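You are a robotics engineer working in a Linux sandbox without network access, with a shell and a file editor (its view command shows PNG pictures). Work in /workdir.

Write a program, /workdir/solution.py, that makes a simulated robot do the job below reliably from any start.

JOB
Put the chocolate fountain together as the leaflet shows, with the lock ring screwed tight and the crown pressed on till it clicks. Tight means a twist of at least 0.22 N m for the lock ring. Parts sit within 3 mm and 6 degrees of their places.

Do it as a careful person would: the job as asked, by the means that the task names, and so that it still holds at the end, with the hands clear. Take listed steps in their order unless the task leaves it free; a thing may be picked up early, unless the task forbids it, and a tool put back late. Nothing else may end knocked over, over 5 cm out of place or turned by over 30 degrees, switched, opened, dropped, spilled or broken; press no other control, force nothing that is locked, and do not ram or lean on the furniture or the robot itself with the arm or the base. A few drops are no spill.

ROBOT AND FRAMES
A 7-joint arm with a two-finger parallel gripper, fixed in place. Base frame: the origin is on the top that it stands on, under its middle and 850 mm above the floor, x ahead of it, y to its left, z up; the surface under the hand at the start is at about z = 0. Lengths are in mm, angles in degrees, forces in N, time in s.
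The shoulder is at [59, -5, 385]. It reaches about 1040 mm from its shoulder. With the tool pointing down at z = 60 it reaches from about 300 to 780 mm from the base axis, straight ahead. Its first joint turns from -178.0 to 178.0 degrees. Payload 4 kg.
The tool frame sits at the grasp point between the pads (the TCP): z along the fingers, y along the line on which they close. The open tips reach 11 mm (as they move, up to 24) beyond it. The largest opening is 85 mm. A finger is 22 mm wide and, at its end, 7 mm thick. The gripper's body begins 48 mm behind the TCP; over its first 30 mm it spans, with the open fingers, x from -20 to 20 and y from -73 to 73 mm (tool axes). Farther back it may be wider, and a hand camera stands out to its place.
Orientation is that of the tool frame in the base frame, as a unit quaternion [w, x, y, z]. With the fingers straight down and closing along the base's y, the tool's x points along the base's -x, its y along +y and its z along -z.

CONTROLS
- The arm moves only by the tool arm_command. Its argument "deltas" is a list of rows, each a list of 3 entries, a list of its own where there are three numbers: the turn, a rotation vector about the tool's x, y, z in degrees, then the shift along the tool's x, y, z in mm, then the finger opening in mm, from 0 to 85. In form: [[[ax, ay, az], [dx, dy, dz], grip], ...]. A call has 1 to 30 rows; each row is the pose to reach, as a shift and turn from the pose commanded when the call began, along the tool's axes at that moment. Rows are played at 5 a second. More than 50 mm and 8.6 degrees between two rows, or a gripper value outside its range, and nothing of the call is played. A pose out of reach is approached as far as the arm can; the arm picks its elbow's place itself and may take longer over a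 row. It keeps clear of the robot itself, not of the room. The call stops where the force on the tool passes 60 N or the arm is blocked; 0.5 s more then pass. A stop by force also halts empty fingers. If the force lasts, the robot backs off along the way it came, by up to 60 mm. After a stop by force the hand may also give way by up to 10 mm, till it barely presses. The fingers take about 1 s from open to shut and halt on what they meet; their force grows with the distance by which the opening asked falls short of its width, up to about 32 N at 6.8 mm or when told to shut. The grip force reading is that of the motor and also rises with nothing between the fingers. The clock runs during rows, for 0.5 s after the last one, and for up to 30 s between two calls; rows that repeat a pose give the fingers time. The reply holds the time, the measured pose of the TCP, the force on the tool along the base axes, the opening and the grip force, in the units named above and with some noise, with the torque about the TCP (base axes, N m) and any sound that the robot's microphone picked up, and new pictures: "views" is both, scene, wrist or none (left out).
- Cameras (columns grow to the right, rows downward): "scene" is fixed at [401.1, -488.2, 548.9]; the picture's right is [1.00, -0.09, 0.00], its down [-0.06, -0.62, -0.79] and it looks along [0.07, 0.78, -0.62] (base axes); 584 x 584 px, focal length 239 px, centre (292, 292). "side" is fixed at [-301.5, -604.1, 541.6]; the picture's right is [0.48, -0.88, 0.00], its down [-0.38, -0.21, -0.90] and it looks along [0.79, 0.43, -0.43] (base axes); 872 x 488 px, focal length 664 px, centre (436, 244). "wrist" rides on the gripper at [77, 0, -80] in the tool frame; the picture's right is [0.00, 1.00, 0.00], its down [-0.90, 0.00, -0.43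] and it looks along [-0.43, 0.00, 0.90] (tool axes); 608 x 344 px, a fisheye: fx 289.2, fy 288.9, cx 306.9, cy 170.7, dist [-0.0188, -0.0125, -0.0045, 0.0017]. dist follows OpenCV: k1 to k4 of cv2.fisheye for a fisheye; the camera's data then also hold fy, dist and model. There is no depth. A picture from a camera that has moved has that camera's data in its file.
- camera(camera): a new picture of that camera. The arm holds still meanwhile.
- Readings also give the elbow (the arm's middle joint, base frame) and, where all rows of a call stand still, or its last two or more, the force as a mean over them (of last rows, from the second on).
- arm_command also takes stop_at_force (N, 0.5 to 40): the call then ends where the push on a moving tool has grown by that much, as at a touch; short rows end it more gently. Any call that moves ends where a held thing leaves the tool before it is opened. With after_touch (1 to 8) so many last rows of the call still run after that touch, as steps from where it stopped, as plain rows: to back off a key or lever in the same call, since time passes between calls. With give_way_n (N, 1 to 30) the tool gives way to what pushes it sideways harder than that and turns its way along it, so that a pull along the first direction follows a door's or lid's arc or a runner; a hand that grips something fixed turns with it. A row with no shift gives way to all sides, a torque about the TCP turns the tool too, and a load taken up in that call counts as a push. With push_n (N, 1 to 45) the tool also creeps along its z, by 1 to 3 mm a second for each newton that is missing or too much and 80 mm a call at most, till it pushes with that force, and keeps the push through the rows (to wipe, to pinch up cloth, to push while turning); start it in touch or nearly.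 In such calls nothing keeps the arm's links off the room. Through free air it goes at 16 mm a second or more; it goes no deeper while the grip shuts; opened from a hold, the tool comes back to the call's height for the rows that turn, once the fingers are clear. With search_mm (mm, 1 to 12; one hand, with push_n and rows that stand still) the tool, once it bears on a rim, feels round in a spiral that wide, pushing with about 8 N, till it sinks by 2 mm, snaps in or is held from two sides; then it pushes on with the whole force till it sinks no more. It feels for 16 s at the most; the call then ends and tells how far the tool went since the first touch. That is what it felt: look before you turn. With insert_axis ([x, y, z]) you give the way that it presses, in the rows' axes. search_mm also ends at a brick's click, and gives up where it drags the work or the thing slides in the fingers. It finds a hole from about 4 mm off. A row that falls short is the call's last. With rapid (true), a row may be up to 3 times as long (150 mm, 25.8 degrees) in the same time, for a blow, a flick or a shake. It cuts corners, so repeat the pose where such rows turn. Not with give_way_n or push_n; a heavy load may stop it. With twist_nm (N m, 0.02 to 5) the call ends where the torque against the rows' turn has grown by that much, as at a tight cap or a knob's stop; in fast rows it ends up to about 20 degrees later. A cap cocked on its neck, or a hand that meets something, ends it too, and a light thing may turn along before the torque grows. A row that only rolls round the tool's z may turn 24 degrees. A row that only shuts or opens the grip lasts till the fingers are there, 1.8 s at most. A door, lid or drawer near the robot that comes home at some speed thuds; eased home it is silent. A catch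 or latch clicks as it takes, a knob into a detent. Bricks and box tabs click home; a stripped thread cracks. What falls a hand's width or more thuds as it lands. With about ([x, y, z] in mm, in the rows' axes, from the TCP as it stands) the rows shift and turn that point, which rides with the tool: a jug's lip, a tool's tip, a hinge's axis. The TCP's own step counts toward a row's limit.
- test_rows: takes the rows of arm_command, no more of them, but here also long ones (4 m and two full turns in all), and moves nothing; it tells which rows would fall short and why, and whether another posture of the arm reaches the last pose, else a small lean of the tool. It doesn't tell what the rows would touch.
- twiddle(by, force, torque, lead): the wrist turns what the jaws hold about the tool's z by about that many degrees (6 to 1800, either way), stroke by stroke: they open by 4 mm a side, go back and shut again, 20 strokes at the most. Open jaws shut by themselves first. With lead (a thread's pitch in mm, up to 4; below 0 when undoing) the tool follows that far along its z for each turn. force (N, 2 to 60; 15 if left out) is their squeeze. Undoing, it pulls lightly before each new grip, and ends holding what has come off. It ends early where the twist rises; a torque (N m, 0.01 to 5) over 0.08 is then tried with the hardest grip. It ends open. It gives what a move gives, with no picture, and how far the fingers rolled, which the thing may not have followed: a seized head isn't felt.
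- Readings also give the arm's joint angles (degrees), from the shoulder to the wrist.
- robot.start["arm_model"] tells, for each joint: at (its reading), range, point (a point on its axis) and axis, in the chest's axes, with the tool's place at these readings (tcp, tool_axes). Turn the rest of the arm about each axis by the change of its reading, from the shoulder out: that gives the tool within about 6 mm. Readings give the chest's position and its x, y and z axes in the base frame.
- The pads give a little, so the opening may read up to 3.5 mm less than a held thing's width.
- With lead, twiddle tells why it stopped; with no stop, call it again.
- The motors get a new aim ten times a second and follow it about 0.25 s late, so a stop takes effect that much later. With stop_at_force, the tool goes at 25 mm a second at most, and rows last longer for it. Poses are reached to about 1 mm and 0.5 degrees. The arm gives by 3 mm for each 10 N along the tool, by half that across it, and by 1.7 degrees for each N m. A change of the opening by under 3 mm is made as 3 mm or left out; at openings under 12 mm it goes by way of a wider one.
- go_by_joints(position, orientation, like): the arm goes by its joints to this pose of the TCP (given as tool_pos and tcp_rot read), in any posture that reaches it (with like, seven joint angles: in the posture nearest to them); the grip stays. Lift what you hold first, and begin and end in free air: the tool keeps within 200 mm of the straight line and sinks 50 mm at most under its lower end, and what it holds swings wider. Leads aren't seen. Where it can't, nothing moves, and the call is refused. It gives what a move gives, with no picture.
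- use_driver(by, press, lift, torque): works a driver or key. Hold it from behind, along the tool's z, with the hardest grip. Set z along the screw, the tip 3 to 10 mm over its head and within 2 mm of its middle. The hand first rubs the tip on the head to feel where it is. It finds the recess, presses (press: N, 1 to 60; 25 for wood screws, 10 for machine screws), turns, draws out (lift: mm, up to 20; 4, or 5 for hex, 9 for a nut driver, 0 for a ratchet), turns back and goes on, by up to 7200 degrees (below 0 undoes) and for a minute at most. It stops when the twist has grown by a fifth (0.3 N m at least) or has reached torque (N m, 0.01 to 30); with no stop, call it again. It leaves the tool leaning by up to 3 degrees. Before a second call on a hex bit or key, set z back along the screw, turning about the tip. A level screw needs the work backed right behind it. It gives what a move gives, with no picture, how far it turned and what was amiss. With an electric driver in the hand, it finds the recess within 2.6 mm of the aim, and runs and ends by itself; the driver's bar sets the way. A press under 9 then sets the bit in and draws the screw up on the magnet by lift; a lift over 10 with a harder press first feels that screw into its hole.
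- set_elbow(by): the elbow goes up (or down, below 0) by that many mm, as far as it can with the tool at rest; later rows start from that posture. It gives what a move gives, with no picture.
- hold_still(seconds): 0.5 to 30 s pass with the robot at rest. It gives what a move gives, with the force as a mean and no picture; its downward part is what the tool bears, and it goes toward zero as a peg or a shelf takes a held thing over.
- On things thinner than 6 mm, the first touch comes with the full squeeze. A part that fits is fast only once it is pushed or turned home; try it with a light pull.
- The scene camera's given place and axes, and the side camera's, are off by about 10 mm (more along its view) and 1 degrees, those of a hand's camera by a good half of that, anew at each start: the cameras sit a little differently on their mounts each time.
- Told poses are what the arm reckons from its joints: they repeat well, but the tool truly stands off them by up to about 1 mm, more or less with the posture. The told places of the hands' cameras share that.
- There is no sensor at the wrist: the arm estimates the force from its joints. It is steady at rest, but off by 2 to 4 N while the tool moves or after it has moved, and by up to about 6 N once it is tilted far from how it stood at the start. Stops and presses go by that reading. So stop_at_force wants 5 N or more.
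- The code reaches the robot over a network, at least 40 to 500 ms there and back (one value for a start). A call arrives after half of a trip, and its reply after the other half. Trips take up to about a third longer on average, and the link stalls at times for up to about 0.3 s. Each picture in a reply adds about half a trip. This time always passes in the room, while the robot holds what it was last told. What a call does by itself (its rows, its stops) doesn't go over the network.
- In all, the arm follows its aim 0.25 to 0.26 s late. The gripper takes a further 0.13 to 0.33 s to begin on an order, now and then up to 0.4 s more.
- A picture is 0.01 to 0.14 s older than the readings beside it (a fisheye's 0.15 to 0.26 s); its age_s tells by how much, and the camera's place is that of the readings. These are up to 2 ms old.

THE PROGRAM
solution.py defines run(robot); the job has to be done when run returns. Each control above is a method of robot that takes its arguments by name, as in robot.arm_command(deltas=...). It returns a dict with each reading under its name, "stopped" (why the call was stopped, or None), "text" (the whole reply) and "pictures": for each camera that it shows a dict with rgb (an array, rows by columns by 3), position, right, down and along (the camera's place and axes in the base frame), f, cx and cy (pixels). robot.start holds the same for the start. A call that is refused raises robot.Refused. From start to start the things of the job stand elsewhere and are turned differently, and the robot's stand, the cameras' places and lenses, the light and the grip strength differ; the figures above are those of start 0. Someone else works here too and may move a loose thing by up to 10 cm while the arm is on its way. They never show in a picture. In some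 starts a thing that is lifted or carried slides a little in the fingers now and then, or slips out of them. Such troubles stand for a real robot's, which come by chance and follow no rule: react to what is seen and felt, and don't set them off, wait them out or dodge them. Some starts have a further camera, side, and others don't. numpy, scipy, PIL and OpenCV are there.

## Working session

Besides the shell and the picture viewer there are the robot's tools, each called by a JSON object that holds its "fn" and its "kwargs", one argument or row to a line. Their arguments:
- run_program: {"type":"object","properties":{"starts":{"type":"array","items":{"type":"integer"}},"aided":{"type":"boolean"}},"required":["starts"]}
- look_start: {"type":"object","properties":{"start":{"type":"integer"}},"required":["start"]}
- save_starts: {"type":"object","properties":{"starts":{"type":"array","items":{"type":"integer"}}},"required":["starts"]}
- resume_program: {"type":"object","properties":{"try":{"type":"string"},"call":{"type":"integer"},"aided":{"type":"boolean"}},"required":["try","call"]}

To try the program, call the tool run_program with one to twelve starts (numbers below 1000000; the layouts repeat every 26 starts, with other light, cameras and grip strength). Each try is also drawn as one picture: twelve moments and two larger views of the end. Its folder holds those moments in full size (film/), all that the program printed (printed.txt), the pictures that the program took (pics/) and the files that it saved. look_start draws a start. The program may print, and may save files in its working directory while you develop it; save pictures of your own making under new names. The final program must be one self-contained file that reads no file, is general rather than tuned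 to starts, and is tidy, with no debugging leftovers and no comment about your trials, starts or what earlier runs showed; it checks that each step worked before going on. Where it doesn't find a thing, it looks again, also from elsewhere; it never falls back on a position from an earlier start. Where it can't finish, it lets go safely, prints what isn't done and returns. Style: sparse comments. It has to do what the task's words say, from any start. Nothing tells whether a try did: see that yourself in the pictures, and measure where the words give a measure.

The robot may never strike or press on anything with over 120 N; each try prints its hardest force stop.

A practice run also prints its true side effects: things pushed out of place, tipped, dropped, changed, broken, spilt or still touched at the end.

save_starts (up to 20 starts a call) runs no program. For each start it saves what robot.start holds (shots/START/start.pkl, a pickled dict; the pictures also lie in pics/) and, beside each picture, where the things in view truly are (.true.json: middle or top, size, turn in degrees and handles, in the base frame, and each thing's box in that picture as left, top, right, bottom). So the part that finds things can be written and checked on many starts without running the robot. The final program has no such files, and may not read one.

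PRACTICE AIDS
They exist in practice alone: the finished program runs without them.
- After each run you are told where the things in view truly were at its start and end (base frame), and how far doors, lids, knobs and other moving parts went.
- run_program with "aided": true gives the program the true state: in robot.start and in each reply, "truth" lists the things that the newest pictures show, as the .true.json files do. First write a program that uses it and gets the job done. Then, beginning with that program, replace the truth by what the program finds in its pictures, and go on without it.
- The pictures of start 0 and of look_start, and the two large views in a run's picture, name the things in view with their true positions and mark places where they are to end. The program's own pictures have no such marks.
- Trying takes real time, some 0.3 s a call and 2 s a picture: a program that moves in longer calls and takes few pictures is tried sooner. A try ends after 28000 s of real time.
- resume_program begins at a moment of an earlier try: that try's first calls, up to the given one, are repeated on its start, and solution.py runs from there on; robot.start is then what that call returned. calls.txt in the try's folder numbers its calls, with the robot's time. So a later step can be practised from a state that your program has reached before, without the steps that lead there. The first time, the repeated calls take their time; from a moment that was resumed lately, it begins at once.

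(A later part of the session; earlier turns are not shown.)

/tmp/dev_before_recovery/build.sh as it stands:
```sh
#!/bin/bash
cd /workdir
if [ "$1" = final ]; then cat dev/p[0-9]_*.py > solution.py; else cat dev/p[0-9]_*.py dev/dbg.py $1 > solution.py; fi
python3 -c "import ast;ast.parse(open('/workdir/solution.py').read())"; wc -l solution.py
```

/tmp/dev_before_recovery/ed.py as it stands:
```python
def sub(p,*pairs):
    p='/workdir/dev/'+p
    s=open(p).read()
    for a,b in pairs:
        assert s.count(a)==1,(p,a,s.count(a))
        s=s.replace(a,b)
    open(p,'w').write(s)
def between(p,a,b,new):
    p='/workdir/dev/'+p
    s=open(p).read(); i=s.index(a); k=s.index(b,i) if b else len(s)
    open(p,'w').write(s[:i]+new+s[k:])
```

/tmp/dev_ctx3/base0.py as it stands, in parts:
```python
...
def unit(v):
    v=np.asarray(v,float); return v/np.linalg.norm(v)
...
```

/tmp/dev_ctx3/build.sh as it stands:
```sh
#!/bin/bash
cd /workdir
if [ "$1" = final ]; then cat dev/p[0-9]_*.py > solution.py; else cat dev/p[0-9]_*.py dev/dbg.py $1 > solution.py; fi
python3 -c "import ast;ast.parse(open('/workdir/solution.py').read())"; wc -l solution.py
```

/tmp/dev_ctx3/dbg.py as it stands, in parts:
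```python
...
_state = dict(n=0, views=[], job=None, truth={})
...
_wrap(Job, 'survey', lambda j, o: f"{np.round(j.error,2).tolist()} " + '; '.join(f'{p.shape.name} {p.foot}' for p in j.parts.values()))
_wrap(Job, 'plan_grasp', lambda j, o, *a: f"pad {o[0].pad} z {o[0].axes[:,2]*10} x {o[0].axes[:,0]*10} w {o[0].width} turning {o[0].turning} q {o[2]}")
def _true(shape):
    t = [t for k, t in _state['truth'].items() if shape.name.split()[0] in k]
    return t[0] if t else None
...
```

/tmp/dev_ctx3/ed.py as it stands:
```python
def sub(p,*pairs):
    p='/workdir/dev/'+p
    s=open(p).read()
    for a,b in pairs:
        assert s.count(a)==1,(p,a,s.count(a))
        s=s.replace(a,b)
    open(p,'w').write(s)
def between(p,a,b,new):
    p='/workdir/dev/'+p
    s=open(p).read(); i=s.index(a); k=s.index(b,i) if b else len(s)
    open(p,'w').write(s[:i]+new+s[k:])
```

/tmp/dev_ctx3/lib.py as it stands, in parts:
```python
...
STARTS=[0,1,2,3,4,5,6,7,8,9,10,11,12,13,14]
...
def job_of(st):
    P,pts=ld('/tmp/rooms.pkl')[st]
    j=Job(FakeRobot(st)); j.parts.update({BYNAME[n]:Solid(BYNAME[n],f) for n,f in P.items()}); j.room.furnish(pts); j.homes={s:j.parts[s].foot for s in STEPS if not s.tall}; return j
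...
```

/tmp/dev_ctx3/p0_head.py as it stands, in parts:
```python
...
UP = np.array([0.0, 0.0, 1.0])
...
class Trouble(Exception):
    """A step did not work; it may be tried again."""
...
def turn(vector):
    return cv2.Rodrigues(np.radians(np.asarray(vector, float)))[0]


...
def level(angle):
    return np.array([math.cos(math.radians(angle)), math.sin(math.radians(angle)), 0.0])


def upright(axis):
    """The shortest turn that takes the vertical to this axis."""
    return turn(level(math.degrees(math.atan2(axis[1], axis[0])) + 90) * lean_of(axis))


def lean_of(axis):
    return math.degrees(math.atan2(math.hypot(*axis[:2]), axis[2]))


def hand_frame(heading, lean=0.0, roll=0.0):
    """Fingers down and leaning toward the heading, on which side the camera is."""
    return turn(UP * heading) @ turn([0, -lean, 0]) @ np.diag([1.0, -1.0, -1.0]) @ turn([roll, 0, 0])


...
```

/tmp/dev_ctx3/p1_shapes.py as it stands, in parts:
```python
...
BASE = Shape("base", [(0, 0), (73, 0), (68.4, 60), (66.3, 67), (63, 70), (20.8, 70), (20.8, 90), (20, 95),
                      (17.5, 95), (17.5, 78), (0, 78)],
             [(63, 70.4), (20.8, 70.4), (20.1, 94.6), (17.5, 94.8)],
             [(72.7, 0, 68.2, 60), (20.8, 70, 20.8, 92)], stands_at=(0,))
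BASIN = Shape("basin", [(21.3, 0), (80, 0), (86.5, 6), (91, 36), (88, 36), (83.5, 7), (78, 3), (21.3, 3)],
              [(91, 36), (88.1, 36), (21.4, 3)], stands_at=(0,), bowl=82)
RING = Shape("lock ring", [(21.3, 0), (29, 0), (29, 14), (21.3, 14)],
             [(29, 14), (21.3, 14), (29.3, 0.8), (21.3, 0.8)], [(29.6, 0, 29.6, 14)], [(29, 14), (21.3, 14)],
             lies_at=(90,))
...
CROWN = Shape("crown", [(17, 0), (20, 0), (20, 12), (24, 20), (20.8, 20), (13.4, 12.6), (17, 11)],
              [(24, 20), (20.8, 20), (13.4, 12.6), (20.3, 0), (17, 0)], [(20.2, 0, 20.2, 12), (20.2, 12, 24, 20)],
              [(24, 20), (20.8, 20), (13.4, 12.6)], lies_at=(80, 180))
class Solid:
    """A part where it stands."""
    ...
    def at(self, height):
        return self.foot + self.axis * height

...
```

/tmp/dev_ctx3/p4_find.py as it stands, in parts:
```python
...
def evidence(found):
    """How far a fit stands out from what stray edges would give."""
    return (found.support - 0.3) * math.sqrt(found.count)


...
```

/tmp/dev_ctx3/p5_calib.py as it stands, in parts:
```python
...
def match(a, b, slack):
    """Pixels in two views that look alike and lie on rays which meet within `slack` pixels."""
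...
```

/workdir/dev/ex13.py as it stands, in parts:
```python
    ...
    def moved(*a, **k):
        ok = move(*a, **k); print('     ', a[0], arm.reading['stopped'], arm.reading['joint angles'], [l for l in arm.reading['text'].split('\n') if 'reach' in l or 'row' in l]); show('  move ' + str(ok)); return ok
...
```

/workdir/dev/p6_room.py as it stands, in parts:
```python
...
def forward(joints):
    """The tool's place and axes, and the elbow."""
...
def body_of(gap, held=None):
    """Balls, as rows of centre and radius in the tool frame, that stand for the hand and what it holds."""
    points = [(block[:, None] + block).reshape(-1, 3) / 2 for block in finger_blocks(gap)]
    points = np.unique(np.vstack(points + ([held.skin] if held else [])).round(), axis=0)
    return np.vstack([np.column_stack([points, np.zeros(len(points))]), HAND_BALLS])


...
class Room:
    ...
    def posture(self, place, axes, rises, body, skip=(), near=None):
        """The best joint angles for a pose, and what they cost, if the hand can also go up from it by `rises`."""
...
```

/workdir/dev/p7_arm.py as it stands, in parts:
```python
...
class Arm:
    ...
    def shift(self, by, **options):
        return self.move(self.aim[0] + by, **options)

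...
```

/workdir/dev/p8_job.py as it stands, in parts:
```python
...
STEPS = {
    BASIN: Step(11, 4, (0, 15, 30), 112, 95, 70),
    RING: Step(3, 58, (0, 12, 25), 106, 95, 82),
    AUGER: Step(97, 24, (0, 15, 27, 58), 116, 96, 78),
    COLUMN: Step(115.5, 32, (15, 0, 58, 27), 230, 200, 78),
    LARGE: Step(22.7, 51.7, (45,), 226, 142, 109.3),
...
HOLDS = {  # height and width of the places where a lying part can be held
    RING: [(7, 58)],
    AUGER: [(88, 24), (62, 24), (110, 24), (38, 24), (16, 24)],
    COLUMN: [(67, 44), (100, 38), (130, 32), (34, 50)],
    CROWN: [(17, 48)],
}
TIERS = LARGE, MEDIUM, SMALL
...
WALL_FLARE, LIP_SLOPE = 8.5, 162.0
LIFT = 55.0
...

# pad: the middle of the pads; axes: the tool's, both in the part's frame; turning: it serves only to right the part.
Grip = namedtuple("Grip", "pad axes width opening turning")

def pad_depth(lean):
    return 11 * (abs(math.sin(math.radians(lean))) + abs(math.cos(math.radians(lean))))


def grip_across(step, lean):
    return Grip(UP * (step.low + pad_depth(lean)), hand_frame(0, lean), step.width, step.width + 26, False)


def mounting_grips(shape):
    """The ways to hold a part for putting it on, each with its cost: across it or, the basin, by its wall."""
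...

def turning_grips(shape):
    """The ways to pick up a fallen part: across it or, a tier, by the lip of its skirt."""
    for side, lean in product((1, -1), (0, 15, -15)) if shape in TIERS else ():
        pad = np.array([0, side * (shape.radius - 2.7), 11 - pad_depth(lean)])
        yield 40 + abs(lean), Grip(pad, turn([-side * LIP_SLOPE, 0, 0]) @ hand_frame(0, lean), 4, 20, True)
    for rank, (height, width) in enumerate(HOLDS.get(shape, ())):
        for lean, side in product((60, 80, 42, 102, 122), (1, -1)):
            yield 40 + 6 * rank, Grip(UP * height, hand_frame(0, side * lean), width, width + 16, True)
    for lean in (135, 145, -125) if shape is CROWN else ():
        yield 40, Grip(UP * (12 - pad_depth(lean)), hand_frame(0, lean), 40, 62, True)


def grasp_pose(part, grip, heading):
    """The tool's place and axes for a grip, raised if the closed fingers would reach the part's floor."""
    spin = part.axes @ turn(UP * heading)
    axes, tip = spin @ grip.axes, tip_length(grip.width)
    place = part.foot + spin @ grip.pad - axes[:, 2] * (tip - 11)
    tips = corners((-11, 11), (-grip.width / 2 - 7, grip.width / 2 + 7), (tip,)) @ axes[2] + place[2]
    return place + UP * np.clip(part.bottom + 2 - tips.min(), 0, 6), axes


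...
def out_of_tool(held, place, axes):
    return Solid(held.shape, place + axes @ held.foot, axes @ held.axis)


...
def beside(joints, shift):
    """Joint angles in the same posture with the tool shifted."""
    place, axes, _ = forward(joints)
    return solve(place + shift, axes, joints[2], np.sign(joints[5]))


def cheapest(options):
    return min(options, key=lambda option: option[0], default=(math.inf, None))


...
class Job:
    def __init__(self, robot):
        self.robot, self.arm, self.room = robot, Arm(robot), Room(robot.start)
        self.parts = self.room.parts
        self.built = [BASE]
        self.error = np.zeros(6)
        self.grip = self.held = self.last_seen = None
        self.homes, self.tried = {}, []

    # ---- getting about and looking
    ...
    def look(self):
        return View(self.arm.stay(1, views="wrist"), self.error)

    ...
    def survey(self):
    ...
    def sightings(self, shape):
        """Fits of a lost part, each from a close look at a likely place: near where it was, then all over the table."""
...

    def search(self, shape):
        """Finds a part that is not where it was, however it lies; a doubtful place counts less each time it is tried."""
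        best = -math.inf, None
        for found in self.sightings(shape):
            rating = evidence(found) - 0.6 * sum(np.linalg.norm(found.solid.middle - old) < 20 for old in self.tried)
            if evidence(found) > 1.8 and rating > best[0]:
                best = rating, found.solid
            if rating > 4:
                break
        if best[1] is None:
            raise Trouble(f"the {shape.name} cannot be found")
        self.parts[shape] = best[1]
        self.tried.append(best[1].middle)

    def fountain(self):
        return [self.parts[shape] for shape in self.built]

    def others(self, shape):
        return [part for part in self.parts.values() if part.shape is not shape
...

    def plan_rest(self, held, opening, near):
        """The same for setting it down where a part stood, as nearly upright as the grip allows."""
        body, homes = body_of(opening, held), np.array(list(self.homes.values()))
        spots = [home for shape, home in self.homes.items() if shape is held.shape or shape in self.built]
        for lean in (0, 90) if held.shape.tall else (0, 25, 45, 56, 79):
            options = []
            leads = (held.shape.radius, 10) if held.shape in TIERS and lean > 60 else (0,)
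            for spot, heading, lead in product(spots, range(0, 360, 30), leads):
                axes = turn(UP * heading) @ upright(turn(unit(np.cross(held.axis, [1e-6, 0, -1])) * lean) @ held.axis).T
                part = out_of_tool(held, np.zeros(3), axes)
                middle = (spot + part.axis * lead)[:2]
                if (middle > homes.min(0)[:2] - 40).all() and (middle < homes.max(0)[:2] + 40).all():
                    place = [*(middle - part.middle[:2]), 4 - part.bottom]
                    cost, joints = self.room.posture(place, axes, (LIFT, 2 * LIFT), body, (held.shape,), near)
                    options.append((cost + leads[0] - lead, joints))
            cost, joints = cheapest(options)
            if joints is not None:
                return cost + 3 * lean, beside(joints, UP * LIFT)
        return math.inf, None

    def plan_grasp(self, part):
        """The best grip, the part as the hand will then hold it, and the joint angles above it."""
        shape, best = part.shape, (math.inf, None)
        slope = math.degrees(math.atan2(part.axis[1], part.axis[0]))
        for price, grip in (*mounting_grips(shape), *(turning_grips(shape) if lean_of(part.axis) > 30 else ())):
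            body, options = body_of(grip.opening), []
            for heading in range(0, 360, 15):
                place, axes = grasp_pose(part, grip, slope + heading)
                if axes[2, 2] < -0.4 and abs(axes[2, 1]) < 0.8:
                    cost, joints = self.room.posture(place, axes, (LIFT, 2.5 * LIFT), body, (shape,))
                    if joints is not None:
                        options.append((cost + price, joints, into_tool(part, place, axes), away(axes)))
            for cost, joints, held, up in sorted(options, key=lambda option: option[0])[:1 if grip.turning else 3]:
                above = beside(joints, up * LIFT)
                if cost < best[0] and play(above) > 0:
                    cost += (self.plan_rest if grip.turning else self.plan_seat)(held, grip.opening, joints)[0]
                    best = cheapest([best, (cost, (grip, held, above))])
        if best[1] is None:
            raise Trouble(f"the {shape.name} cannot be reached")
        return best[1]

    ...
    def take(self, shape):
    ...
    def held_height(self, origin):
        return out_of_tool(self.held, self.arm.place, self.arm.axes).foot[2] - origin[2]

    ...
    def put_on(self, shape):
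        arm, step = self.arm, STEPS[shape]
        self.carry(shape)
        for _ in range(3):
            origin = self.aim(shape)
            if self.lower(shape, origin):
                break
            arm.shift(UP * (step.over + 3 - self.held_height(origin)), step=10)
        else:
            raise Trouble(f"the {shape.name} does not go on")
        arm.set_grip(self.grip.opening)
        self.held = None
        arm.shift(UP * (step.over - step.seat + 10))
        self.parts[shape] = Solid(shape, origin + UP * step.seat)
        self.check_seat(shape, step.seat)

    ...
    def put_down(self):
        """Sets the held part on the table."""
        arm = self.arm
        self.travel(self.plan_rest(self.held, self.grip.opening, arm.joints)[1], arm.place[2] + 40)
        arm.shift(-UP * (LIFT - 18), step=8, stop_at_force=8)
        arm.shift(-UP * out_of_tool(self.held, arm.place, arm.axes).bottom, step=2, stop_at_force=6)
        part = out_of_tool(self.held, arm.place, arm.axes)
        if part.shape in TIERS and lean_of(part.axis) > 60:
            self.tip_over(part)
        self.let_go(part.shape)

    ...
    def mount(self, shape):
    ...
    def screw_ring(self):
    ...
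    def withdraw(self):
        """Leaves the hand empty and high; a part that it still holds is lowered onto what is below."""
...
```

```bash
cd /workdir; cat > /tmp/ev2.py <<'EOF'
import sys,re
for d in sys.argv[1:]:
    print('==',d); last=None; out=[]; lt=''
    for l in open(d+'/printed.txt'):
        l=re.sub(r'\s+',' ',l).replace('[ ','[').strip()
        if l.startswith('locate ='):
            m=re.search(r'v\S+ (\S+?)/\S+ (\[.*?\]) lean (\d+)',l); t=re.search(r'TRUE (.*?) rel',l)
            lt=f"   see {m[1]+' '+m[2]+' '+m[3] if m else '-'} T {t[1].replace('.0','') if t else ''}"; continue
        if 'no clear way' in l and l.startswith('!!'): continue
        if l.startswith('> take') and lt: out.append(lt); lt=''
        if 'left the tool' in l: out.append('SLIP '+l[:60])
        if re.match(r'(PLAN|RECOVERED|DROPPED|!!|Stopped|The fountain|cpu|Traceback|\w*Error|> put_down|> tip_|> find_f|find_fountain =)',l):
            if lt: out.append(lt); lt=''
            out.append(l.replace('!! TROUBLE','!!')[:130])
        if 'turning True' in l: out.append(' grip '+re.search(r'pad.*? x',l)[0][:-2])
    print('\n'.join(out))
EOF
python3 /tmp/ev2.py runs/036_start11 | head -70
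```

```text
== runs/036_start11
DROPPED crown r 97 rel [96.1 13.3 253.5]
!! dropped on purpose
   see 1.3 [359.8 31.8 27.9] 103 T [612, -183, 24] tilt 143
!! the crown cannot be reached
   see 2.4 [555.8 -231.5 22.1] 70 T [612, -183, 24] tilt 143
 grip pad [0. 0. 17.] z [9.8 0. 2.1]
!! the crown is not where it was
   see 1.7 [826.8 -214.5 22.4] 71 T [612, -183, 24] tilt 143
!! the crown cannot be found
Stopped the crown cannot be found
   see 1.4 [821.7 -285.7 34.1] 110 T [612, -183, 24] tilt 143
 grip pad [0. 0. 17.] z [9.8 0. -1.7]
!! the crown is not where it was
   see 1.2 [826.8 -201.4 21.5] 73 T [612, -183, 24] tilt 143
 grip pad [0. 0. 17.] z [9.8 0. -1.7]
!! the crown is not where it was
   see 1.6 [827.3 -180.9 20. ] 70 T [612, -183, 24] tilt 143
 grip pad [0. 0. 17.] z [9.8 0. -1.7]
!! the crown is not where it was
   see 1.5 [358.7 35. 26.2] 69 T [612, -183, 24] tilt 143
 grip pad [0. 0. 17.] z [9.8 0. -1.7]
!! the crown is not where it was
   see 1.4 [358.8 34.9 25.6] 69 T [612, -183, 24] tilt 143
!! the crown cannot be found
Stopped the crown cannot be found
DROPPED small tier r 111 rel [106.9 29.3 156.7]
!! dropped on purpose
   see 4.6 [600.5 -161.6 19.7] 165 T [601, -161, 21] tilt 163
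 grip pad [0. -35.3 0. ] z [0. 3.1 9.5]
> put_down
> tip_over
   see 5.4 [243.7 -206.6 14.2] 1 T [244, -205, 14] tilt 0
SLIP #1363 arm_c 3 {'stop_at_force': 20} t3187.6 p[242.5, -212.6,
!! the small tier is not in the hand
   see 5.5 [242.8 -205.6 14.6] 0 T [243, -206, 14] tilt 0
SLIP #1402 arm_c 3 t3270.3 p[239.7, -212.9, 56.6] F[1.1, -2.3, 5.
!! the small tier is not in the hand
   see 1.8 [565.6 -224.7 41.5] 70 T [242, -207, 14] tilt 0
RECOVERED small tier 0
> put_down
Traceback (most recent call last):
DROPPED lock ring r 109 rel [81.6 68.2 141. ]
!! dropped on purpose
   see 4.5 [514.1 -117.3 8.9] 178 T [515, -117, 8] tilt 2
!! the lock ring cannot be reached
   see 2.1 [554.3 -224.6 30.1] 112 T [515, -117, 8] tilt 2
!! the lock ring cannot be reached
   see 1.0 [360.5 35.5 32.7] 74 T [515, -117, 8] tilt 2
!! the lock ring cannot be reached
   see - T [515, -117, 8] tilt 2
!! the lock ring cannot be reached
   see 1.2 [532.9 -202.6 28.3] 88 T [515, -117, 8] tilt 2
!! the lock ring cannot be reached
   see 2.7 [542.3 -239.2 34.5] 110 T [515, -117, 8] tilt 2
 grip pad [0. 0. 7.] z [9.8 0. -1.7]
!! the lock ring is not where it was
   see - T [515, -117, 8] tilt 2
 grip pad [0. 0. 7.] z [9.8 0. -1.7]
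!! the lock ring is not where it was
!! the lock ring does not get onto its seat
Stopped the lock ring does not get onto its seat
Traceback (most recent call last):
KeyError: <<run_path>.Shape object at 0x7f30d7ca0a50>
Traceback (most recent call last):
KeyError: <<run_path>.Shape object at 0x7f30d7ca0a50>
cpu 1450 views 628
```

```bash
cd /workdir; ls -la --time-style=full-iso runs/036_start*/printed.txt runs/036_start*/solution.py | cut -c30-; for s in 0 2 5; do python3 /tmp/ev2.py runs/036_start$s | cut -c1-90 | awk '!/not where|grip pad|dropped on purp/' | uniq | head -42; done; grep -A14 "Traceback" runs/036_start11/printed.txt | head -3
```

```text
80 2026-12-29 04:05:15.034613382 +0000 runs/036_start0/printed.txt
83 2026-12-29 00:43:02.127475773 +0000 runs/036_start0/solution.py
88 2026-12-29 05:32:06.418803854 +0000 runs/036_start11/printed.txt
83 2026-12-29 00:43:04.025572119 +0000 runs/036_start11/solution.py
07 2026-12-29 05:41:18.970824049 +0000 runs/036_start2/printed.txt
83 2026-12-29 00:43:02.351083549 +0000 runs/036_start2/solution.py
51 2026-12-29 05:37:19.214815286 +0000 runs/036_start5/printed.txt
83 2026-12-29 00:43:03.347704740 +0000 runs/036_start5/solution.py
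== runs/036_start0
DROPPED crown r 105 rel [84.7 -59.7 148.2]
   see 5.8 [543.1 -178.7 13.6] 8 T [543, -179, 12] tilt 0
!! the crown is not between the fingers
   see 5.9 [542.3 -178.1 11.8] 0 T [543, -179, 12] tilt 0
!! the crown is not between the fingers
   see 5.7 [542.2 -178.1 11.3] 0 T [543, -179, 12] tilt 0
RECOVERED crown 0
> put_down
Traceback (most recent call last):
DROPPED crown r 94 rel [77.3 -54.3 158.8]
   see 2.1 [531.8 -219.5 22.2] 76 T [628, -698, -828] tilt 80
   see - T [628, -698, -828] tilt 80
!! the crown cannot be reached
   see 2.0 [526.4 -208.2 26.8] 89 T [628, -698, -828] tilt 80
!! the crown cannot be reached
   see 3.2 [365.6 33.3 27.5] 71 T [628, -698, -828] tilt 80
!! the crown cannot be found
Stopped the crown cannot be found
DROPPED small tier r 93 rel [65.8 62.6 175.6]
   see 6.2 [647.1 9.9 13.7] 2 T [648, 9, 14] tilt 0
RECOVERED small tier 0
> put_down
Traceback (most recent call last):
DROPPED lock ring r 93 rel [73.8 51.4 140.5]
   see 5.4 [525.2 -140.6 8.8] 177 T [526, -142, 8] tilt 177
!! the lock ring cannot be reached
   see 5.5 [525.3 -140.4 8.5] 176 T [526, -142, 8] tilt 177
!! the lock ring cannot be reached
   see 5.6 [525.3 -140.7 8.6] 177 T [526, -142, 8] tilt 177
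!! the lock ring cannot be reached
   see 6.5 [525.3 -140.5 8.7] 3 T [526, -142, 8] tilt 177
!! the lock ring cannot be reached
   see 1.2 [418.1 -295.3 28.1] 78 T [526, -142, 8] tilt 177
!! the lock ring cannot be reached
   see 6.9 [525.6 -140.7 8.6] 177 T [526, -142, 8] tilt 177
!! the lock ring cannot be reached
   see 6.5 [525.5 -140.9 8.6] 177 T [526, -142, 8] tilt 177
!! the lock ring cannot be reached
!! the lock ring does not get onto its seat
Stopped the lock ring does not get onto its seat
Traceback (most recent call last):
== runs/036_start2
DROPPED crown r 97 rel [-84. -48.7 155.1]
   see 5.4 [531.2 -24.3 10.8] 5 T [531, -25, 11] tilt 3
!! the crown cannot be reached
   see 5.6 [530.9 -25. 11.4] 5 T [531, -25, 11] tilt 3
!! the crown cannot be reached
   see 1.9 [492.1 51.4 26.8] 111 T [531, -25, 11] tilt 3
!! the crown cannot be reached
   see 1.8 [492. 51.2 27. ] 111 T [531, -25, 11] tilt 3
!! the crown cannot be reached
   see 2.1 [512.3 73.5 29.9] 110 T [531, -25, 11] tilt 3
!! the crown cannot be reached
   see 1.3 [718. 18.6 21.9] 78 T [531, -25, 11] tilt 3
!! the crown cannot be reached
   see 1.9 [495.1 86.3 19.7] 70 T [531, -25, 11] tilt 3
!! the crown cannot be reached
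!! the crown does not get onto its seat
Stopped the crown does not get onto its seat
   see 5.9 [530.6 -24.4 11.7] 7 T [531, -25, 11] tilt 3
!! the crown cannot be reached
   see 1.8 [519.7 18.3 20.6] 77 T [531, -25, 11] tilt 3
!! the crown cannot be reached
   see 1.4 [211.7 -375.6 21.3] 81 T [531, -25, 11] tilt 3
!! the crown cannot be reached
   see 6.6 [531.2 -25.2 11.4] 5 T [531, -25, 11] tilt 3
   see 2.1 [226.2 110. 27.7] 111 T [531, -25, 11] tilt 3
   see 1.2 [211.1 14.2 15.6] 72 T [531, -25, 11] tilt 3
!! the crown cannot be reached
   see 5.8 [531.8 -25. 11.1] 0 T [531, -25, 11] tilt 3
!! the crown cannot be reached
   see 1.9 [512.4 73.8 29.8] 110 T [531, -25, 11] tilt 3
!! the crown does not get onto its seat
Stopped the crown does not get onto its seat
DROPPED small tier r 110 rel [-106.6 -18. 159.8]
   see 7.5 [496.3 12.2 28.2] 21 T [496, 12, 28] tilt 21
RECOVERED small tier 21
> put_down
Traceback (most recent call last):
DROPPED lock ring r 100 rel [-55.8 -81.8 142.2]
   see 5.6 [532.2 -103.3 7.1] 0 T [552, -78, 148] tilt 1
!! the lock ring is not seen on its seat
   see 9.8 [618.1 19.2 80.6] 179 T [618, 19, 80] tilt 180
== runs/036_start5
DROPPED crown r 89 rel [27.1 82.3 168.5]
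   see 5.5 [427.6 -103.6 10. ] 180 T [427, -103, 10] tilt 180
!! the crown cannot be reached
   see 5.8 [427.5 -103. 10.3] 179 T [427, -103, 10] tilt 180
!! the crown cannot be reached
   see 5.8 [427.5 -103.2 11.1] 174 T [427, -103, 10] tilt 180
!! the crown cannot be reached
   see 6.0 [427.4 -102.8 10.8] 180 T [427, -103, 10] tilt 180
!! the crown cannot be reached
   see 2.3 [626.5 -47.9 22.5] 68 T [427, -103, 10] tilt 180
!! the crown cannot be reached
   see 6.9 [427.8 -103.1 10.4] 178 T [427, -103, 10] tilt 180
!! the crown cannot be reached
   see 2.1 [488.1 -207.8 31.2] 110 T [427, -103, 10] tilt 180
!! the crown cannot be reached
!! the crown does not get onto its seat
Stopped the crown does not get onto its seat
   see 3.1 [631.2 -48.4 22.3] 67 T [427, -103, 10] tilt 180
   see 1.9 [777.3 -148.2 23.3] 59 T [427, -103, 10] tilt 180
   see 1.6 [775.2 -182.7 25.1] 59 T [427, -103, 10] tilt 180
!! the crown cannot be reached
   see - T [427, -103, 10] tilt 180
!! the crown cannot be reached
   see 4.8 [427.9 -104. 10.6] 180 T [427, -103, 10] tilt 180
!! the crown cannot be reached
   see 6.8 [427.9 -104. 9.2] 178 T [427, -103, 10] tilt 180
!! the crown cannot be reached
   see 1.9 [506.4 -236.4 20.2] 66 T [427, -103, 10] tilt 180
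   see 1.6 [783.2 -167.2 25.4] 88 T [427, -103, 10] tilt 180
!! the crown cannot be reached
!! the crown does not get onto its seat
Stopped the crown does not get onto its seat
DROPPED small tier r 111 rel [89.5 65.9 163.2]
   see 7.4 [480.5 -127.5 15.6] 5 T [506, -120, 148] tilt 0
RECOVERED small tier 0
> put_down
Traceback (most recent call last):
DROPPED lock ring r 105 rel [82.7 59.4 140.7]
   see 7.4 [489.9 -142.6 9.6] 179 T [628, -34, 7] tilt 0
> put_down
   see 4.2 [211.3 -207.8 6.4] 1 T [628, -34, 7] tilt 0
Traceback (most recent call last):
  File "solution.py", line 1649, in _g
    try: return _f(self, *a)
```

```bash
cd /workdir; f=runs/036_start2/printed.txt; n=$(grep -n "> lower lock ring" $f | tail -1 | cut -d: -f1); sed -n "$((n)),$((n+12))p" $f | cut -c1-170; grep -A12 "> screw_ring" $f | grep -v go_by | cut -c1-330; grep -E "^(RING|Stopped|!!)" $f | tail -3 | cut -c1-200; echo; grep -H "left the tool" runs/02[0-9]_*/printed.txt runs/036*/printed.txt | sed 's/printed.txt//; s/runs.//' | cut -c1-130; grep -B9 "#1363 " runs/036_start11/printed.txt | cut -c1-170
```

```text
> lower lock ring
   #2461 arm_c 1 {'stop_at_force': 6} t5959.6 p[618.1, 18.9, 127.2] F[-1.0, 1.2, -1.7] gap 56.8 q3 -0.3 H[-0.3  0.  15.2] tilt 180 
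   #2462 arm_c 4 {'stop_at_force': 6} t5960.9 p[618.2, 19.2, 120.5] F[-1.1, 1.4, -0.8] gap 56.8 q3 -0.2 H[-0.2  0.2 15.5] tilt 180 
   #2463 arm_c 6 {'stop_at_force': 6} t5962.7 p[618.1, 19.2, 114.3] F[-2.6, 0.3, -0.9] gap 56.8 q3 -0.2 H[-0.1  0.2 15.3] tilt 180 
   #2464 arm_c 4 {'stop_at_force': 6} t5964.1 p[618.1, 19.3, 108.3] F[-2.9, 1.0, -2.2] gap 56.8 q3 -0.1 H[-0.   0.3 15.3] tilt 180 
   #2465 arm_c 13 {'stop_at_force': 6} t5967.3 p[618.1, 19.3, 100.1] F[-0.7, 0.0, -1.9] gap 56.8 q3 0.0 H[-0.   0.2 16.1] tilt 180 stopped in row 13: the force on the too
   lower = (True, np.float64(-4.9))
   #2466 arm_c 1  t5968.6 p[618.1, 19.3, 100.2] F[-0.6, 0.0, -1.7] gap 84.8 q3 0.0 H[-0.1  0.3 20.2] tilt 180 
   #2467 arm_c 2  t5969.6 p[617.8, 19.3, 134.0] F[-1.5, 0.7, -2.3] gap 84.8 q3 0.1  
   #2468 arm_c 1 {'views': 'wrist'} t5970.4 p[618.1, 19.3, 133.9] F[-1.7, 0.8, -2.6] gap 84.8 q3 0.0  
     together v604 base [618.   19.2   0.2] moved [-0.1  0.1 -0. ] sup 0.63 n 355
     fit v[604] lock ring foot [616.7  20.8  80.5] tilt [ 0.1 -0.7] moved [-1.3  1.7 -1.7] sup 0.36 n 251
RING {'name': 'lock ring', 'centre': [618.0, 19.0, 80.0], 'size': [58.0, 58.0, 14.0], 'yaw': -7.0, 'tilt': 180, 'foot_top_z': [73.0, 87.0]}
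> screw_ring 
   #2470 arm_c 1  t5975.3 p[618.0, 19.8, 144.5] F[-1.7, 1.2, -2.5] gap 72.8 q3 -1.2  T[-0.26, -0.33, 0.05] roll 1.72 [('base', -177.0, 0.0), ('ring', -7.0, 73.0), ('rown', 113.0, -1.0)] 
   #2471 arm_c 4  t5976.7 p[617.3, 18.9, 105.3] F[-1.1, 0.5, -1.3] gap 72.8 q3 -1.1  T[-0.26, -0.2, -0.01] roll 2.06 [('base', -177.0, 0.0), ('ring', -7.0, 73.0), ('rown', 113.0, -1.0)] 
   #2472 twidd 0 {'by': 1300, 'force': 15, 'torque': 0.3, 'lead': 3} t5990.4 p[618.7, 19.0, 109.8] F[-1.8, 0.7, -3.0] gap 63.1 q3 3.1  T[-0.36, -0.13, 0.1] roll -14.48 [('base', 179.0, 0.0), ('ring', -10.0, 73.0), ('rown', 113.0, -1.0)] fingers rolled: 11.0 | strokes: 2 | stopped: the twist at the wrist rose to the torque asked 
> tighten 
   #2473 arm_c 1  t5992.5 p[618.7, 19.0, 109.8] F[-1.9, 1.4, -2.9] gap 40.7 q3 3.3  T[-0.73, -0.15, -0.15] roll -15.06 [('base', 179.0, 0.0), ('ring', -10.0, 73.0), ('rown', 113.0, -1.0)] 
   #2474 arm_c 3 {'push_n': 12} t5993.7 p[618.7, 19.0, 109.8] F[-9.1, 0.6, 14.6] gap 40.7 q3 3.3  T[-0.31, 0.03, -0.21] roll -15.17 [('base', 179.0, 0.0), ('ring', -10.0, 73.0), ('rown', 113.0, -1.0)] 
   #2475 arm_c 29 {'push_n': 12, 'twist_nm': 0.5} t5995.0 p[619.0, 18.9, 109.8] F[-1.4, 0.6, -1.7] gap 40.5 q3 3.6  T[-0.57, 0.01, -0.17] roll -16.10 [('base', 179.0, 0.0), ('ring', -10.0, 73.0), ('rown', 113.0, -1.0)] stopped in row 4: the torque grew by the amount asked; the commanded pose is now the measured one
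   #2476 arm_c 5 {'push_n': 12} t5996.6 p[619.2, 18.9, 109.7] F[-7.4, -1.0, 12.2] gap 40.7 q3 3.7  T[-0.28, -0.01, 1.02] roll -16.55 [('base', 179.0, 0.0), ('ring', -10.0, 73.0), ('rown', 113.0, -1.0)] 
   #2477 arm_c 6 {'push_n': 12} t5998.4 p[619.7, 18.6, 109.4] F[-6.4, -1.6, 10.7] gap 40.7 q3 4.3  T[-0.25, -0.09, 1.09] roll -18.76 [('base', 179.0, 0.0), ('ring', -10.0, 73.0), ('rown', 113.0, -1.0)] 
   #2478 arm_c 1  t6000.2 p[619.6, 18.7, 109.3] F[-2.2, 0.2, -2.2] gap 72.8 q3 4.3  T[-0.28, -0.15, 0.06] roll -18.76 [('base', 179.0, 0.0), ('ring', -10.0, 73.0), ('rown', 113.0, -1.0)] 
   #2479 arm_c 2  t6001.1 p[618.1, 18.7, 145.9] F[-1.9, 0.9, -2.7] gap 72.8 q3 5.1  T[-0.33, -0.18, 0.08] roll -20.73 [('base', 179.0, 0.0), ('ring', -10.0, 73.0), ('rown', 113.0, -1.0)] 
!! TROUBLE the lock ring cannot be reached
RING {'name': 'lock ring', 'centre': [618.0, 19.0, 80.0], 'size': [58.0, 58.0, 14.0], 'yaw': -7.0, 'tilt': 180, 'foot_top_z': [73.0, 87.0]}
RING {'name': 'lock ring', 'centre': [618.0, 19.0, 80.0], 'size': [58.0, 58.0, 14.0], 'yaw': -10.0, 'tilt': 180, 'foot_top_z': [73.0, 87.0]}

022_start0/:   #322 arm_c 3  t613.8 p[437.4, -211.8, 288.7] F[0.9, 0.1, 0.3] gap 38.4 q3 -0.5  T[0.1, -0.12, -0.11] roll -29.18 [(
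022_start13/:   #347 arm_c 3  t701.0 p[597.3, 198.6, 293.1] F[0.9, -0.6, -0.3] gap 38.0 q3 0.0  T[0.1, 0.02, 0.09] roll 20.28 [('b
022_start7/:   #315 arm_c 3  t689.7 p[436.8, -218.8, 293.7] F[0.2, 1.3, -0.9] gap 39.2 q3 -0.5  T[-0.22, 0.05, -0.11] roll -30.13 
023_start15/:   #300 arm_c 3  t597.0 p[445.8, -238.2, 287.2] F[0.9, -0.9, -2.4] gap 38.1 q3 -0.2  T[0.08, 0.13, 0.02] roll -31.80 
023_start17/:   #329 arm_c 3  t786.8 p[439.3, -194.9, 282.0] F[-0.2, -0.2, -0.1] gap 38.1 q3 1.1  T[0.1, 0.02, -0.18] roll -27.07 
023_start18/:   #134 go_by 0  t317.9 p[297.5, -238.6, 336.1] F[0.9, -0.2, 1.0] gap 0.0 q3 8.9 H[-56.5   1.2 256.3] tilt 4 heard: t
023_start18/:   #156 arm_c 4  t357.7 p[285.8, -247.8, 209.4] F[1.2, 0.0, -0.4] gap 0.0 q3 -1.8 H[-31.9  -1.7 135.8] tilt 2 stopped
023_start18/:   #181 go_by 0  t401.3 p[398.0, -225.2, 296.4] F[-1.1, 1.8, -0.7] gap 0.0 q3 -0.7 H[  7.8  -6.2 216.5] tilt 93 stopp
023_start19/:   #258 go_by 0  t533.1 p[786.9, 24.7, 180.6] F[-1.3, 0.2, -3.1] gap 29.7 q3 -1.4 H[-104.7   34.5  129.2] tilt 0 hear
023_start19/:   #335 arm_c 3  t656.9 p[427.5, -219.5, 286.7] F[1.2, -0.1, 0.5] gap 38.1 q3 -0.7  T[-0.02, 0.15, 0.22] roll -30.85 
023_start21/:   #312 arm_c 3  t683.9 p[434.6, -202.9, 292.6] F[-0.2, 0.2, -1.6] gap 39.8 q3 1.6  T[-0.03, -0.14, -0.04] roll -28.8
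023_start22/:   #324 arm_c 3  t661.0 p[434.9, -188.5, 291.5] F[-0.6, 0.0, -0.3] gap 38.0 q3 0.7  T[0.01, -0.02, -0.03] roll -27.07
023_start23/:   #335 arm_c 3  t673.0 p[551.0, 195.7, 286.2] F[0.9, 0.0, -0.9] gap 34.8 q3 -0.9  T[0.04, 0.17, -0.11] roll 22.15 [(
023_start24/:   #304 arm_c 3  t574.8 p[382.4, -188.5, 289.0] F[-1.7, 2.1, 1.5] gap 37.1 q3 0.3  T[-0.35, -0.26, 0.01] roll -30.49 
023_start25/:   #327 go_by 0  t694.0 p[437.1, 43.9, 290.9] F[1.3, -0.3, 0.0] gap 38.1 q3 15.5 H[-106.1 -156.4  261.5] tilt 174 hea
025_start1/:   #385 arm_c 3  t742.4 p[438.9, -220.1, 285.9] F[0.6, -1.5, -1.7] gap 36.4 q3 1.7  T[0.17, -0.16, -0.15] roll -30.27 
025_start2/:   #585 arm_c 3  t1190.4 p[614.1, 20.1, 285.9] F[0.2, 0.2, -0.4] gap 39.2 q3 0.6  T[-0.3, 0.23, -0.02] roll 2.06 [('ba
025_start5/:   #470 arm_c 3  t1029.2 p[393.1, -203.5, 287.6] F[0.1, 1.0, 0.3] gap 38.4 q3 0.8  T[-0.11, 0.15, -0.04] roll -31.32 [
036_start11/:   #1363 arm_c 3 {'stop_at_force': 20} t3187.6 p[242.5, -212.6, 53.9] F[-0.6, -1.3, 6.0] gap 29.2 q3 -20.3 H[-23.1  -
036_start11/:   #1402 arm_c 3  t3270.3 p[239.7, -212.9, 56.6] F[1.1, -2.3, 5.7] gap 29.2 q3 -19.8 H[-25.4  -0.   34.8] tilt 0 stop
   #1357 arm_c 1  t3179.1 p[242.9, -214.4, 97.1] F[-0.5, -1.2, 7.8] gap 66.5 q3 -21.1  
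   #1358 arm_c 1 {'views': 'wrist'} t3179.9 p[242.9, -214.5, 97.1] F[-0.6, -1.2, 7.8] gap 66.5 q3 -21.1  
     fit v[354] small tier foot [ 244.  -205.3    0. ] tilt [0.3 0.8] moved [ 0.3  1.4 -0.7] sup 0.63 n 273
   #1359 arm_c 12 {'stop_at_force': 8} t3182.9 p[243.0, -212.6, 41.5] F[0.1, -0.7, 7.6] gap 66.5 q3 -19.7  
   #1360 arm_c 1 {'views': 'wrist'} t3183.7 p[243.0, -212.7, 41.9] F[0.0, -0.7, 7.6] gap 66.5 q3 -19.7  
     fit v[355] small tier foot [ 244.2 -205.8    0.7] tilt [0.3 0.8] moved [ 0.2 -0.5  0.7] sup 0.72 n 362
     fit v[354, 355] small tier foot [ 244.2 -205.7    0.5] tilt [0.1 0.9] moved [ 0.2 -0.4  0.4] sup 0.65 n 647
   #1361 arm_c 1  t3185.2 p[242.6, -212.8, 41.9] F[-0.7, -1.1, 8.2] gap 39.6 q3 -19.8  
   #1362 arm_c 2  t3186.2 p[242.7, -212.8, 41.9] F[-0.7, -1.2, 8.3] gap 39.6 q3 -19.8  
   #1363 arm_c 3 {'stop_at_force': 20} t3187.6 p[242.5, -212.6, 53.9] F[-0.6, -1.3, 6.0] gap 29.2 q3 -20.3 H[-23.1  -0.7  33.2] tilt 0 stopped in row 3: the held thing le
```

```bash
cd /workdir; grep -h -A12 "> lower lock ring" runs/02[3569]*/printed.txt runs/036*/printed.txt | grep "lower =" | grep -o "[-0-9.]*))" | tr -d ')' | sort -n | tr '\n' ' '; python3 - <<'EOF'
exec(open('/workdir/dev/ed.py').read())
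between('p8_job.py','def turning_grips(','def grasp_pose(','''def spare_grips(part):
    """The ways to pick up a part that has fallen or is hard to get at: across it or, a tier, by the lip of its skirt."""
    shape, fallen = part.shape, lean_of(part.axis) > 30
    for side, lean in product((1, -1), (0, 15, -15)) if shape in TIERS and fallen else ():
        pad = np.array([0, side * (shape.radius - 2.7), 11 - pad_depth(lean)])
        yield 40 + abs(lean), Grip(pad, turn([-side * LIP_SLOPE, 0, 0]) @ hand_frame(0, lean), 4, 20, True)
    for rank, (height, width) in enumerate(HOLDS.get(shape, ()) if fallen else ()):
        for lean, side in product((60, 80, 42, 102, 122), (1, -1)):
            yield 40 + 6 * rank, Grip(UP * height, hand_frame(0, side * lean), width, width + 16, True)
    if shape in (RING, CROWN) and fallen:
        width = 58 if shape is RING else 40
        for lean in (135, 140, 150, 165, -125, -140):
            yield 40, Grip(UP * (11.5 - pad_depth(lean)), hand_frame(0, lean), width, width + 20, True)
    elif shape in (RING, CROWN):
        for lean in (-15, -30, 45, 55):
            yield 60, grip_across(STEPS[shape], lean)._replace(spare=True)


''')
between('p8_job.py','    def plan_rest(self','    def plan_grasp(self','''    def plan_rest(self, held, opening, near):
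        """The same for setting it down where a part stood, as nearly upright as the grip allows."""
        shape, body, homes = held.shape, body_of(opening, held), np.array(list(self.homes.values()))
        spots = [home for owner, home in self.homes.items() if owner is shape or owner in self.built]
        tipping = unit(np.cross(held.axis, [1e-6, 0, -1]))
        for lean in (0, 90) if shape.tall else (0, 25, 45, 56, 79) if shape in TIERS else (0, 25, 45, 56, 68, 79, 180):
            options = []
            leads = (shape.radius, 10) if shape in TIERS and lean > 60 else (0,)
            for spot, heading, lead in product(spots, range(0, 360, 30), leads):
                axes = turn(UP * heading) @ upright(turn(tipping * lean) @ held.axis).T
                part = out_of_tool(held, np.zeros(3), axes)
                middle = (spot + part.axis * lead)[:2]
                if (middle > homes.min(0)[:2] - 40).all() and (middle < homes.max(0)[:2] + 40).all():
                    place = [*(middle - part.middle[:2]), (22 if lean == 68 else 4) - part.bottom]
                    cost, joints = self.room.posture(place, axes, (LIFT, 2 * LIFT), body, (shape,), near)
                    options.append((cost + leads[0] - lead, joints))
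            cost, joints = cheapest(options)
            if joints is not None:
                return cost + 3 * lean, beside(joints, UP * LIFT)
        return math.inf, None

''')
between('p8_job.py','    def search(self','    def fountain(self','''    def search(self, shape):
        """Finds a part that is not where it was, however it lies; a doubtful place counts less each time it is tried."""
        best, part = -math.inf, None
        for found in self.sightings(shape):
            rating = evidence(found) - 0.6 * sum(np.linalg.norm(found.solid.middle - old) < 20 for old in self.tried)
            if evidence(found) > 4:
                part = found.solid
                break
            if evidence(found) > (1.8 if shape.tall else 3.2) and rating > best:
                best, part = rating, found.solid
        if part is None:
            raise Trouble(f"the {shape.name} cannot be found")
        if shape is RING and (part.axis[2] < 0) != self.ring_inverted:  # its faces look alike
            part = Solid(RING, part.at(RING.height), -part.axis)
        self.parts[shape] = part
        self.tried.append(part.middle)

''')
s=open('/workdir/dev/p8_job.py').read().replace('grip.turning','grip.spare'); open('/workdir/dev/p8_job.py','w').write(s)
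sub('p8_job.py',
('turning: it serves only to right the part.','spare: it serves only to right or move the part.'),
('"pad axes width opening turning"','"pad axes width opening spare"'),
('''        for price, grip in (*mounting_grips(shape), *(turning_grips(shape) if lean_of(part.axis) > 30 else ())):
            body, options = body_of(grip.opening), []
            for heading in range(0, 360, 15):
''','''        for price, grip in (*mounting_grips(shape), *spare_grips(part)):
            body, options = body_of(grip.opening), []
            for heading in range(0, 360, 15) if price < best[0] else ():
'''),
('''        self.homes, self.tried = {}, []
''','''        self.homes, self.tried, self.ring_inverted = {}, [], False
'''),
('''            raise Trouble(f"the {shape.name} does not go on")
''','''            raise Trouble(f"the {shape.name} does not go on")
        if shape is RING and self.held_height(origin) < step.seat - 3.3:
            self.ring_inverted = True
            raise Trouble("the lock ring slides past the thread: it is upside down")
'''),
('''        arm.shift(-UP * out_of_tool(self.held, arm.place, arm.axes).bottom, step=2, stop_at_force=6)
        part = out_of_tool(self.held, arm.place, arm.axes)
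''','''        arm.shift(-UP * min(26, out_of_tool(self.held, arm.place, arm.axes).bottom), step=2, stop_at_force=6)
        part = out_of_tool(self.held, arm.place, arm.axes)
        self.ring_inverted &= not self.grip.spare or lean_of(part.axis) > 90
'''))
sub('dbg.py',('turning {o[0].turning}','turning {o[0].spare}'))
EOF
cat > /tmp/plan4.py <<'EOF'
exec(open('/workdir/dev/lib.py').read())
from multiprocessing import Pool
def one(st):
    j=job_of(st); R=np.random.default_rng(st); out=[]
    for sh in STEPS:
        if sh in (RING,CROWN):
            for lean in (0,180):
              for k in range(3):
                while True:
                    axis=turn(level(R.uniform(0,360))*(lean+0.3))@UP; az=R.uniform(0,360); m=j.parts[BASE].foot+level(az)*(75+sh.radius+R.uniform(0,15)*(k>0)+(k==2)*100)
                    part=Solid(sh,m-axis*sh.height/2,axis); part=part.moved(UP*(1-part.bottom)); P=part.skin
                    if -320<m[1]<230 and all(np.linalg.norm((P-o.foot)[:,:2],axis=1).min()>min(o.shape.radius,72) for o in j.parts.values() if o.shape is not sh) and all((P@n.T-o).max(1).min()>0 for n,o in j.room.blocks+j.room.fixed): break
                j.parts[sh]=part
                try:
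                    g,held,q=j.plan_grasp(part); s='m'
                    if g.spare: c,qq=j.plan_rest(held,g.opening,q); s=f"{lean_of(out_of_tool(held,*forward(qq)[:2]).axis):.0f}"
                except Trouble: s=f'X{az:.0f}'
                out.append((f'| {sh.name[:4]}{lean}: ' if k==0 else '')+s)
        j.parts[sh]=Solid(sh,j.parts[BASE].at(STEPS[sh].seat)); j.built.append(sh)
    return st,out
if __name__=='__main__':
    with Pool(2) as p:
        for r in p.map(one,STARTS[:10]): print(r[0],*r[1])
EOF
time python3 /tmp/plan4.py
```

```text
-8.4 -7.5 -4.9 -3.8 -0.1 -0.0 -0.0 -0.0 0.1 0.1 0.1 0.2 0.2 0.2 0.3 0.3 0.4 0.5 0.5 0.6 0.6 0.6 0.7 0.9 1.1 1.6 1.8 2.4 0 | lock0: m m m | lock180: 68 X138 68 | crow0: X189 m m | crow180: X122 180 68
1 | lock0: m m m | lock180: 180 68 68 | crow0: X42 m m | crow180: X231 180 68
2 | lock0: m m m | lock180: 68 X241 68 | crow0: 0 X321 m | crow180: X39 180 68
3 | lock0: X34 m m | lock180: X33 X267 180 | crow0: m m m | crow180: X269 X332 68
4 | lock0: m m m | lock180: 180 68 68 | crow0: X126 m m | crow180: X243 68 68
5 | lock0: m X19 m | lock180: 180 68 68 | crow0: X115 X182 m | crow180: X132 79 68
6 | lock0: m m m | lock180: 180 68 68 | crow0: X99 m m | crow180: X157 68 68
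7 | lock0: m m X109 | lock180: X160 68 68 | crow0: m m m | crow180: X96 180 68
8 | lock0: m m m | lock180: 68 68 68 | crow0: m m m | crow180: X35 180 68
9 | lock0: m m m | lock180: 68 X114 68 | crow0: X70 0 m | crow180: X116 68 68
real	2m19.748s
user	3m54.280s
sys	0m2.830s
```

```bash
cd /workdir; for f in runs/02[3569]*/printed.txt; do grep -A14 "> lower lock ring" $f | grep -B3 -A6 -E "lower = .*\(-[3-9]" | grep -v together | sed "s|^|$(dirname $f | cut -c6-) |" | cut -c1-200; done
```

```text
(no output)
```

```bash
cd /workdir; for f in runs/0[23]*/printed.txt; do grep -A12 "> lower lock ring" $f | grep -E "lower = .*\(-[3-9]" | sed "s|^|$(dirname $f | cut -c6-) |"; done; f=runs/036_start5/printed.txt; grep -n -A10 "> lower lock ring" $f | grep -B2 "lower =" | cut -c1-150 | head -12; python3 /tmp/ev2.py runs/036_start5 | tail -22 | cut -c1-110
```

```text
036_start2    lower = (True, np.float64(-8.4))
036_start2    lower = (True, np.float64(-4.9))
036_start5    lower = (True, np.float64(-7.5))
036_start5    lower = (True, np.float64(-3.8))
2436-   #2093 arm_c 3 {'stop_at_force': 6} t5258.6 p[394.0, -207.1, 109.7] F[-1.8, 0.5, 1.7] gap 58.1 q3 -3.5  
2437-   #2094 arm_c 13 {'stop_at_force': 6} t5262.0 p[394.6, -206.6, 99.2] F[-1.8, 1.6, 4.8] gap 58.1 q3 -3.7  
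2438-   lower = (True, np.float64(-7.5))
--
2698-   #2302 arm_c 4 {'stop_at_force': 6} t5772.3 p[393.9, -203.6, 106.2] F[-1.2, -0.9, 0.9] gap 57.8 q3 1.4  
2699-   #2303 arm_c 12 {'stop_at_force': 6} t5775.4 p[393.8, -203.5, 100.2] F[-0.5, -1.4, 1.4] gap 57.8 q3 1.3  stopped in row 11: the force on the to
2700-   lower = (True, np.float64(-3.8))
   see 7.4 [489.9 -142.6 9.6] 179 T [628, -34, 7] tilt 0
 grip pad [0. 0. 7.] z [-8.5 0. 5.3]
> put_down
   see 4.2 [211.3 -207.8 6.4] 1 T [628, -34, 7] tilt 0
!! the lock ring is not seen on its seat
   see 10.0 [395. -203.6 80.5] 179 T [628, -34, 7] tilt 0
!! the lock ring cannot be reached
   see 9.4 [395. -203.7 80.4] 180 T [628, -34, 7] tilt 0
!! the lock ring cannot be reached
   see 9.7 [394.9 -203.8 80.4] 180 T [628, -34, 7] tilt 0
!! the lock ring cannot be reached
   see 9.9 [394.9 -203.8 80.2] 178 T [628, -34, 7] tilt 0
!! the lock ring cannot be reached
   see 9.6 [394.9 -203.8 80. ] 1 T [628, -34, 7] tilt 0
!! the lock ring is not seen on its seat
!! the lock ring does not get onto its seat
Stopped the lock ring does not get onto its seat
Traceback (most recent call last):
KeyError: <<run_path>.Shape object at 0x7f02cda20a50>
Traceback (most recent call last):
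KeyError: <<run_path>.Shape object at 0x7f02cda20a50>
cpu 1229 views 595
```

```bash
cd /workdir; nproc; uptime; python3 - <<'EOF'
exec(open('/workdir/dev/ed.py').read())
sub('p8_job.py',
('''        if shape is RING and self.held_height(origin) < step.seat - 3.3:
            self.ring_inverted = True
''','''        if shape is RING and self.held_height(origin) < step.seat - 2.7:
            self.ring_inverted = True
'''))
EOF
cat > dev/quick.py <<'EOF'


# ---- practice harness: turns the ring and the crown over on purpose, then lets the program right them
class _Done(Exception): pass
_put1, _search1 = Job.put_on, Job.search
def _put2(self, shape):
    if shape in (BASIN, RING): return _put1(self, shape)
    self.look(); print('RECOVERED', shape.name, _true(shape) and _true(shape)['tilt'])
    self.put_down(); raise _Done()
def _search(self, shape):
    _state['searches'] = _state.get('searches', 0) + 1
    if _state['searches'] > 9 or len(_state['views']) > 150: raise RuntimeError('enough')
    return _search1(self, shape)
Job.put_on, Job.search = _put2, _search
def _run0(robot):
    global mounting_grips
    job = Job(robot); job.survey(); job.mount(BASIN)
    ring = job.parts[RING]; job.parts[RING] = Solid(RING, ring.at(14), -UP + [1e-3, 0, 0]); job.ring_inverted = True
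    try: job.mount(RING); job.screw_ring(); print('RING', _true(RING))
    except Trouble as t: print('Stopped', t)
    keep = mounting_grips; mounting_grips = lambda shape: [(0, grip_across(STEPS[CROWN], -38))]
    seat, Job.plan_seat = Job.plan_seat, lambda *a: (0, None)
    job.take(CROWN); mounting_grips = keep; Job.plan_seat = seat
    job.held = Solid(CROWN, job.held.at(20), -job.held.axis); job.put_down()
    try: job.mount(CROWN)
    except _Done: pass
    job.withdraw()
EOF
dev/build.sh dev/quick.py
```

```text
2
 05:50:03 up 23:44,  0 users,  load average: 0.68, 0.58, 0.36
1701 solution.py
```

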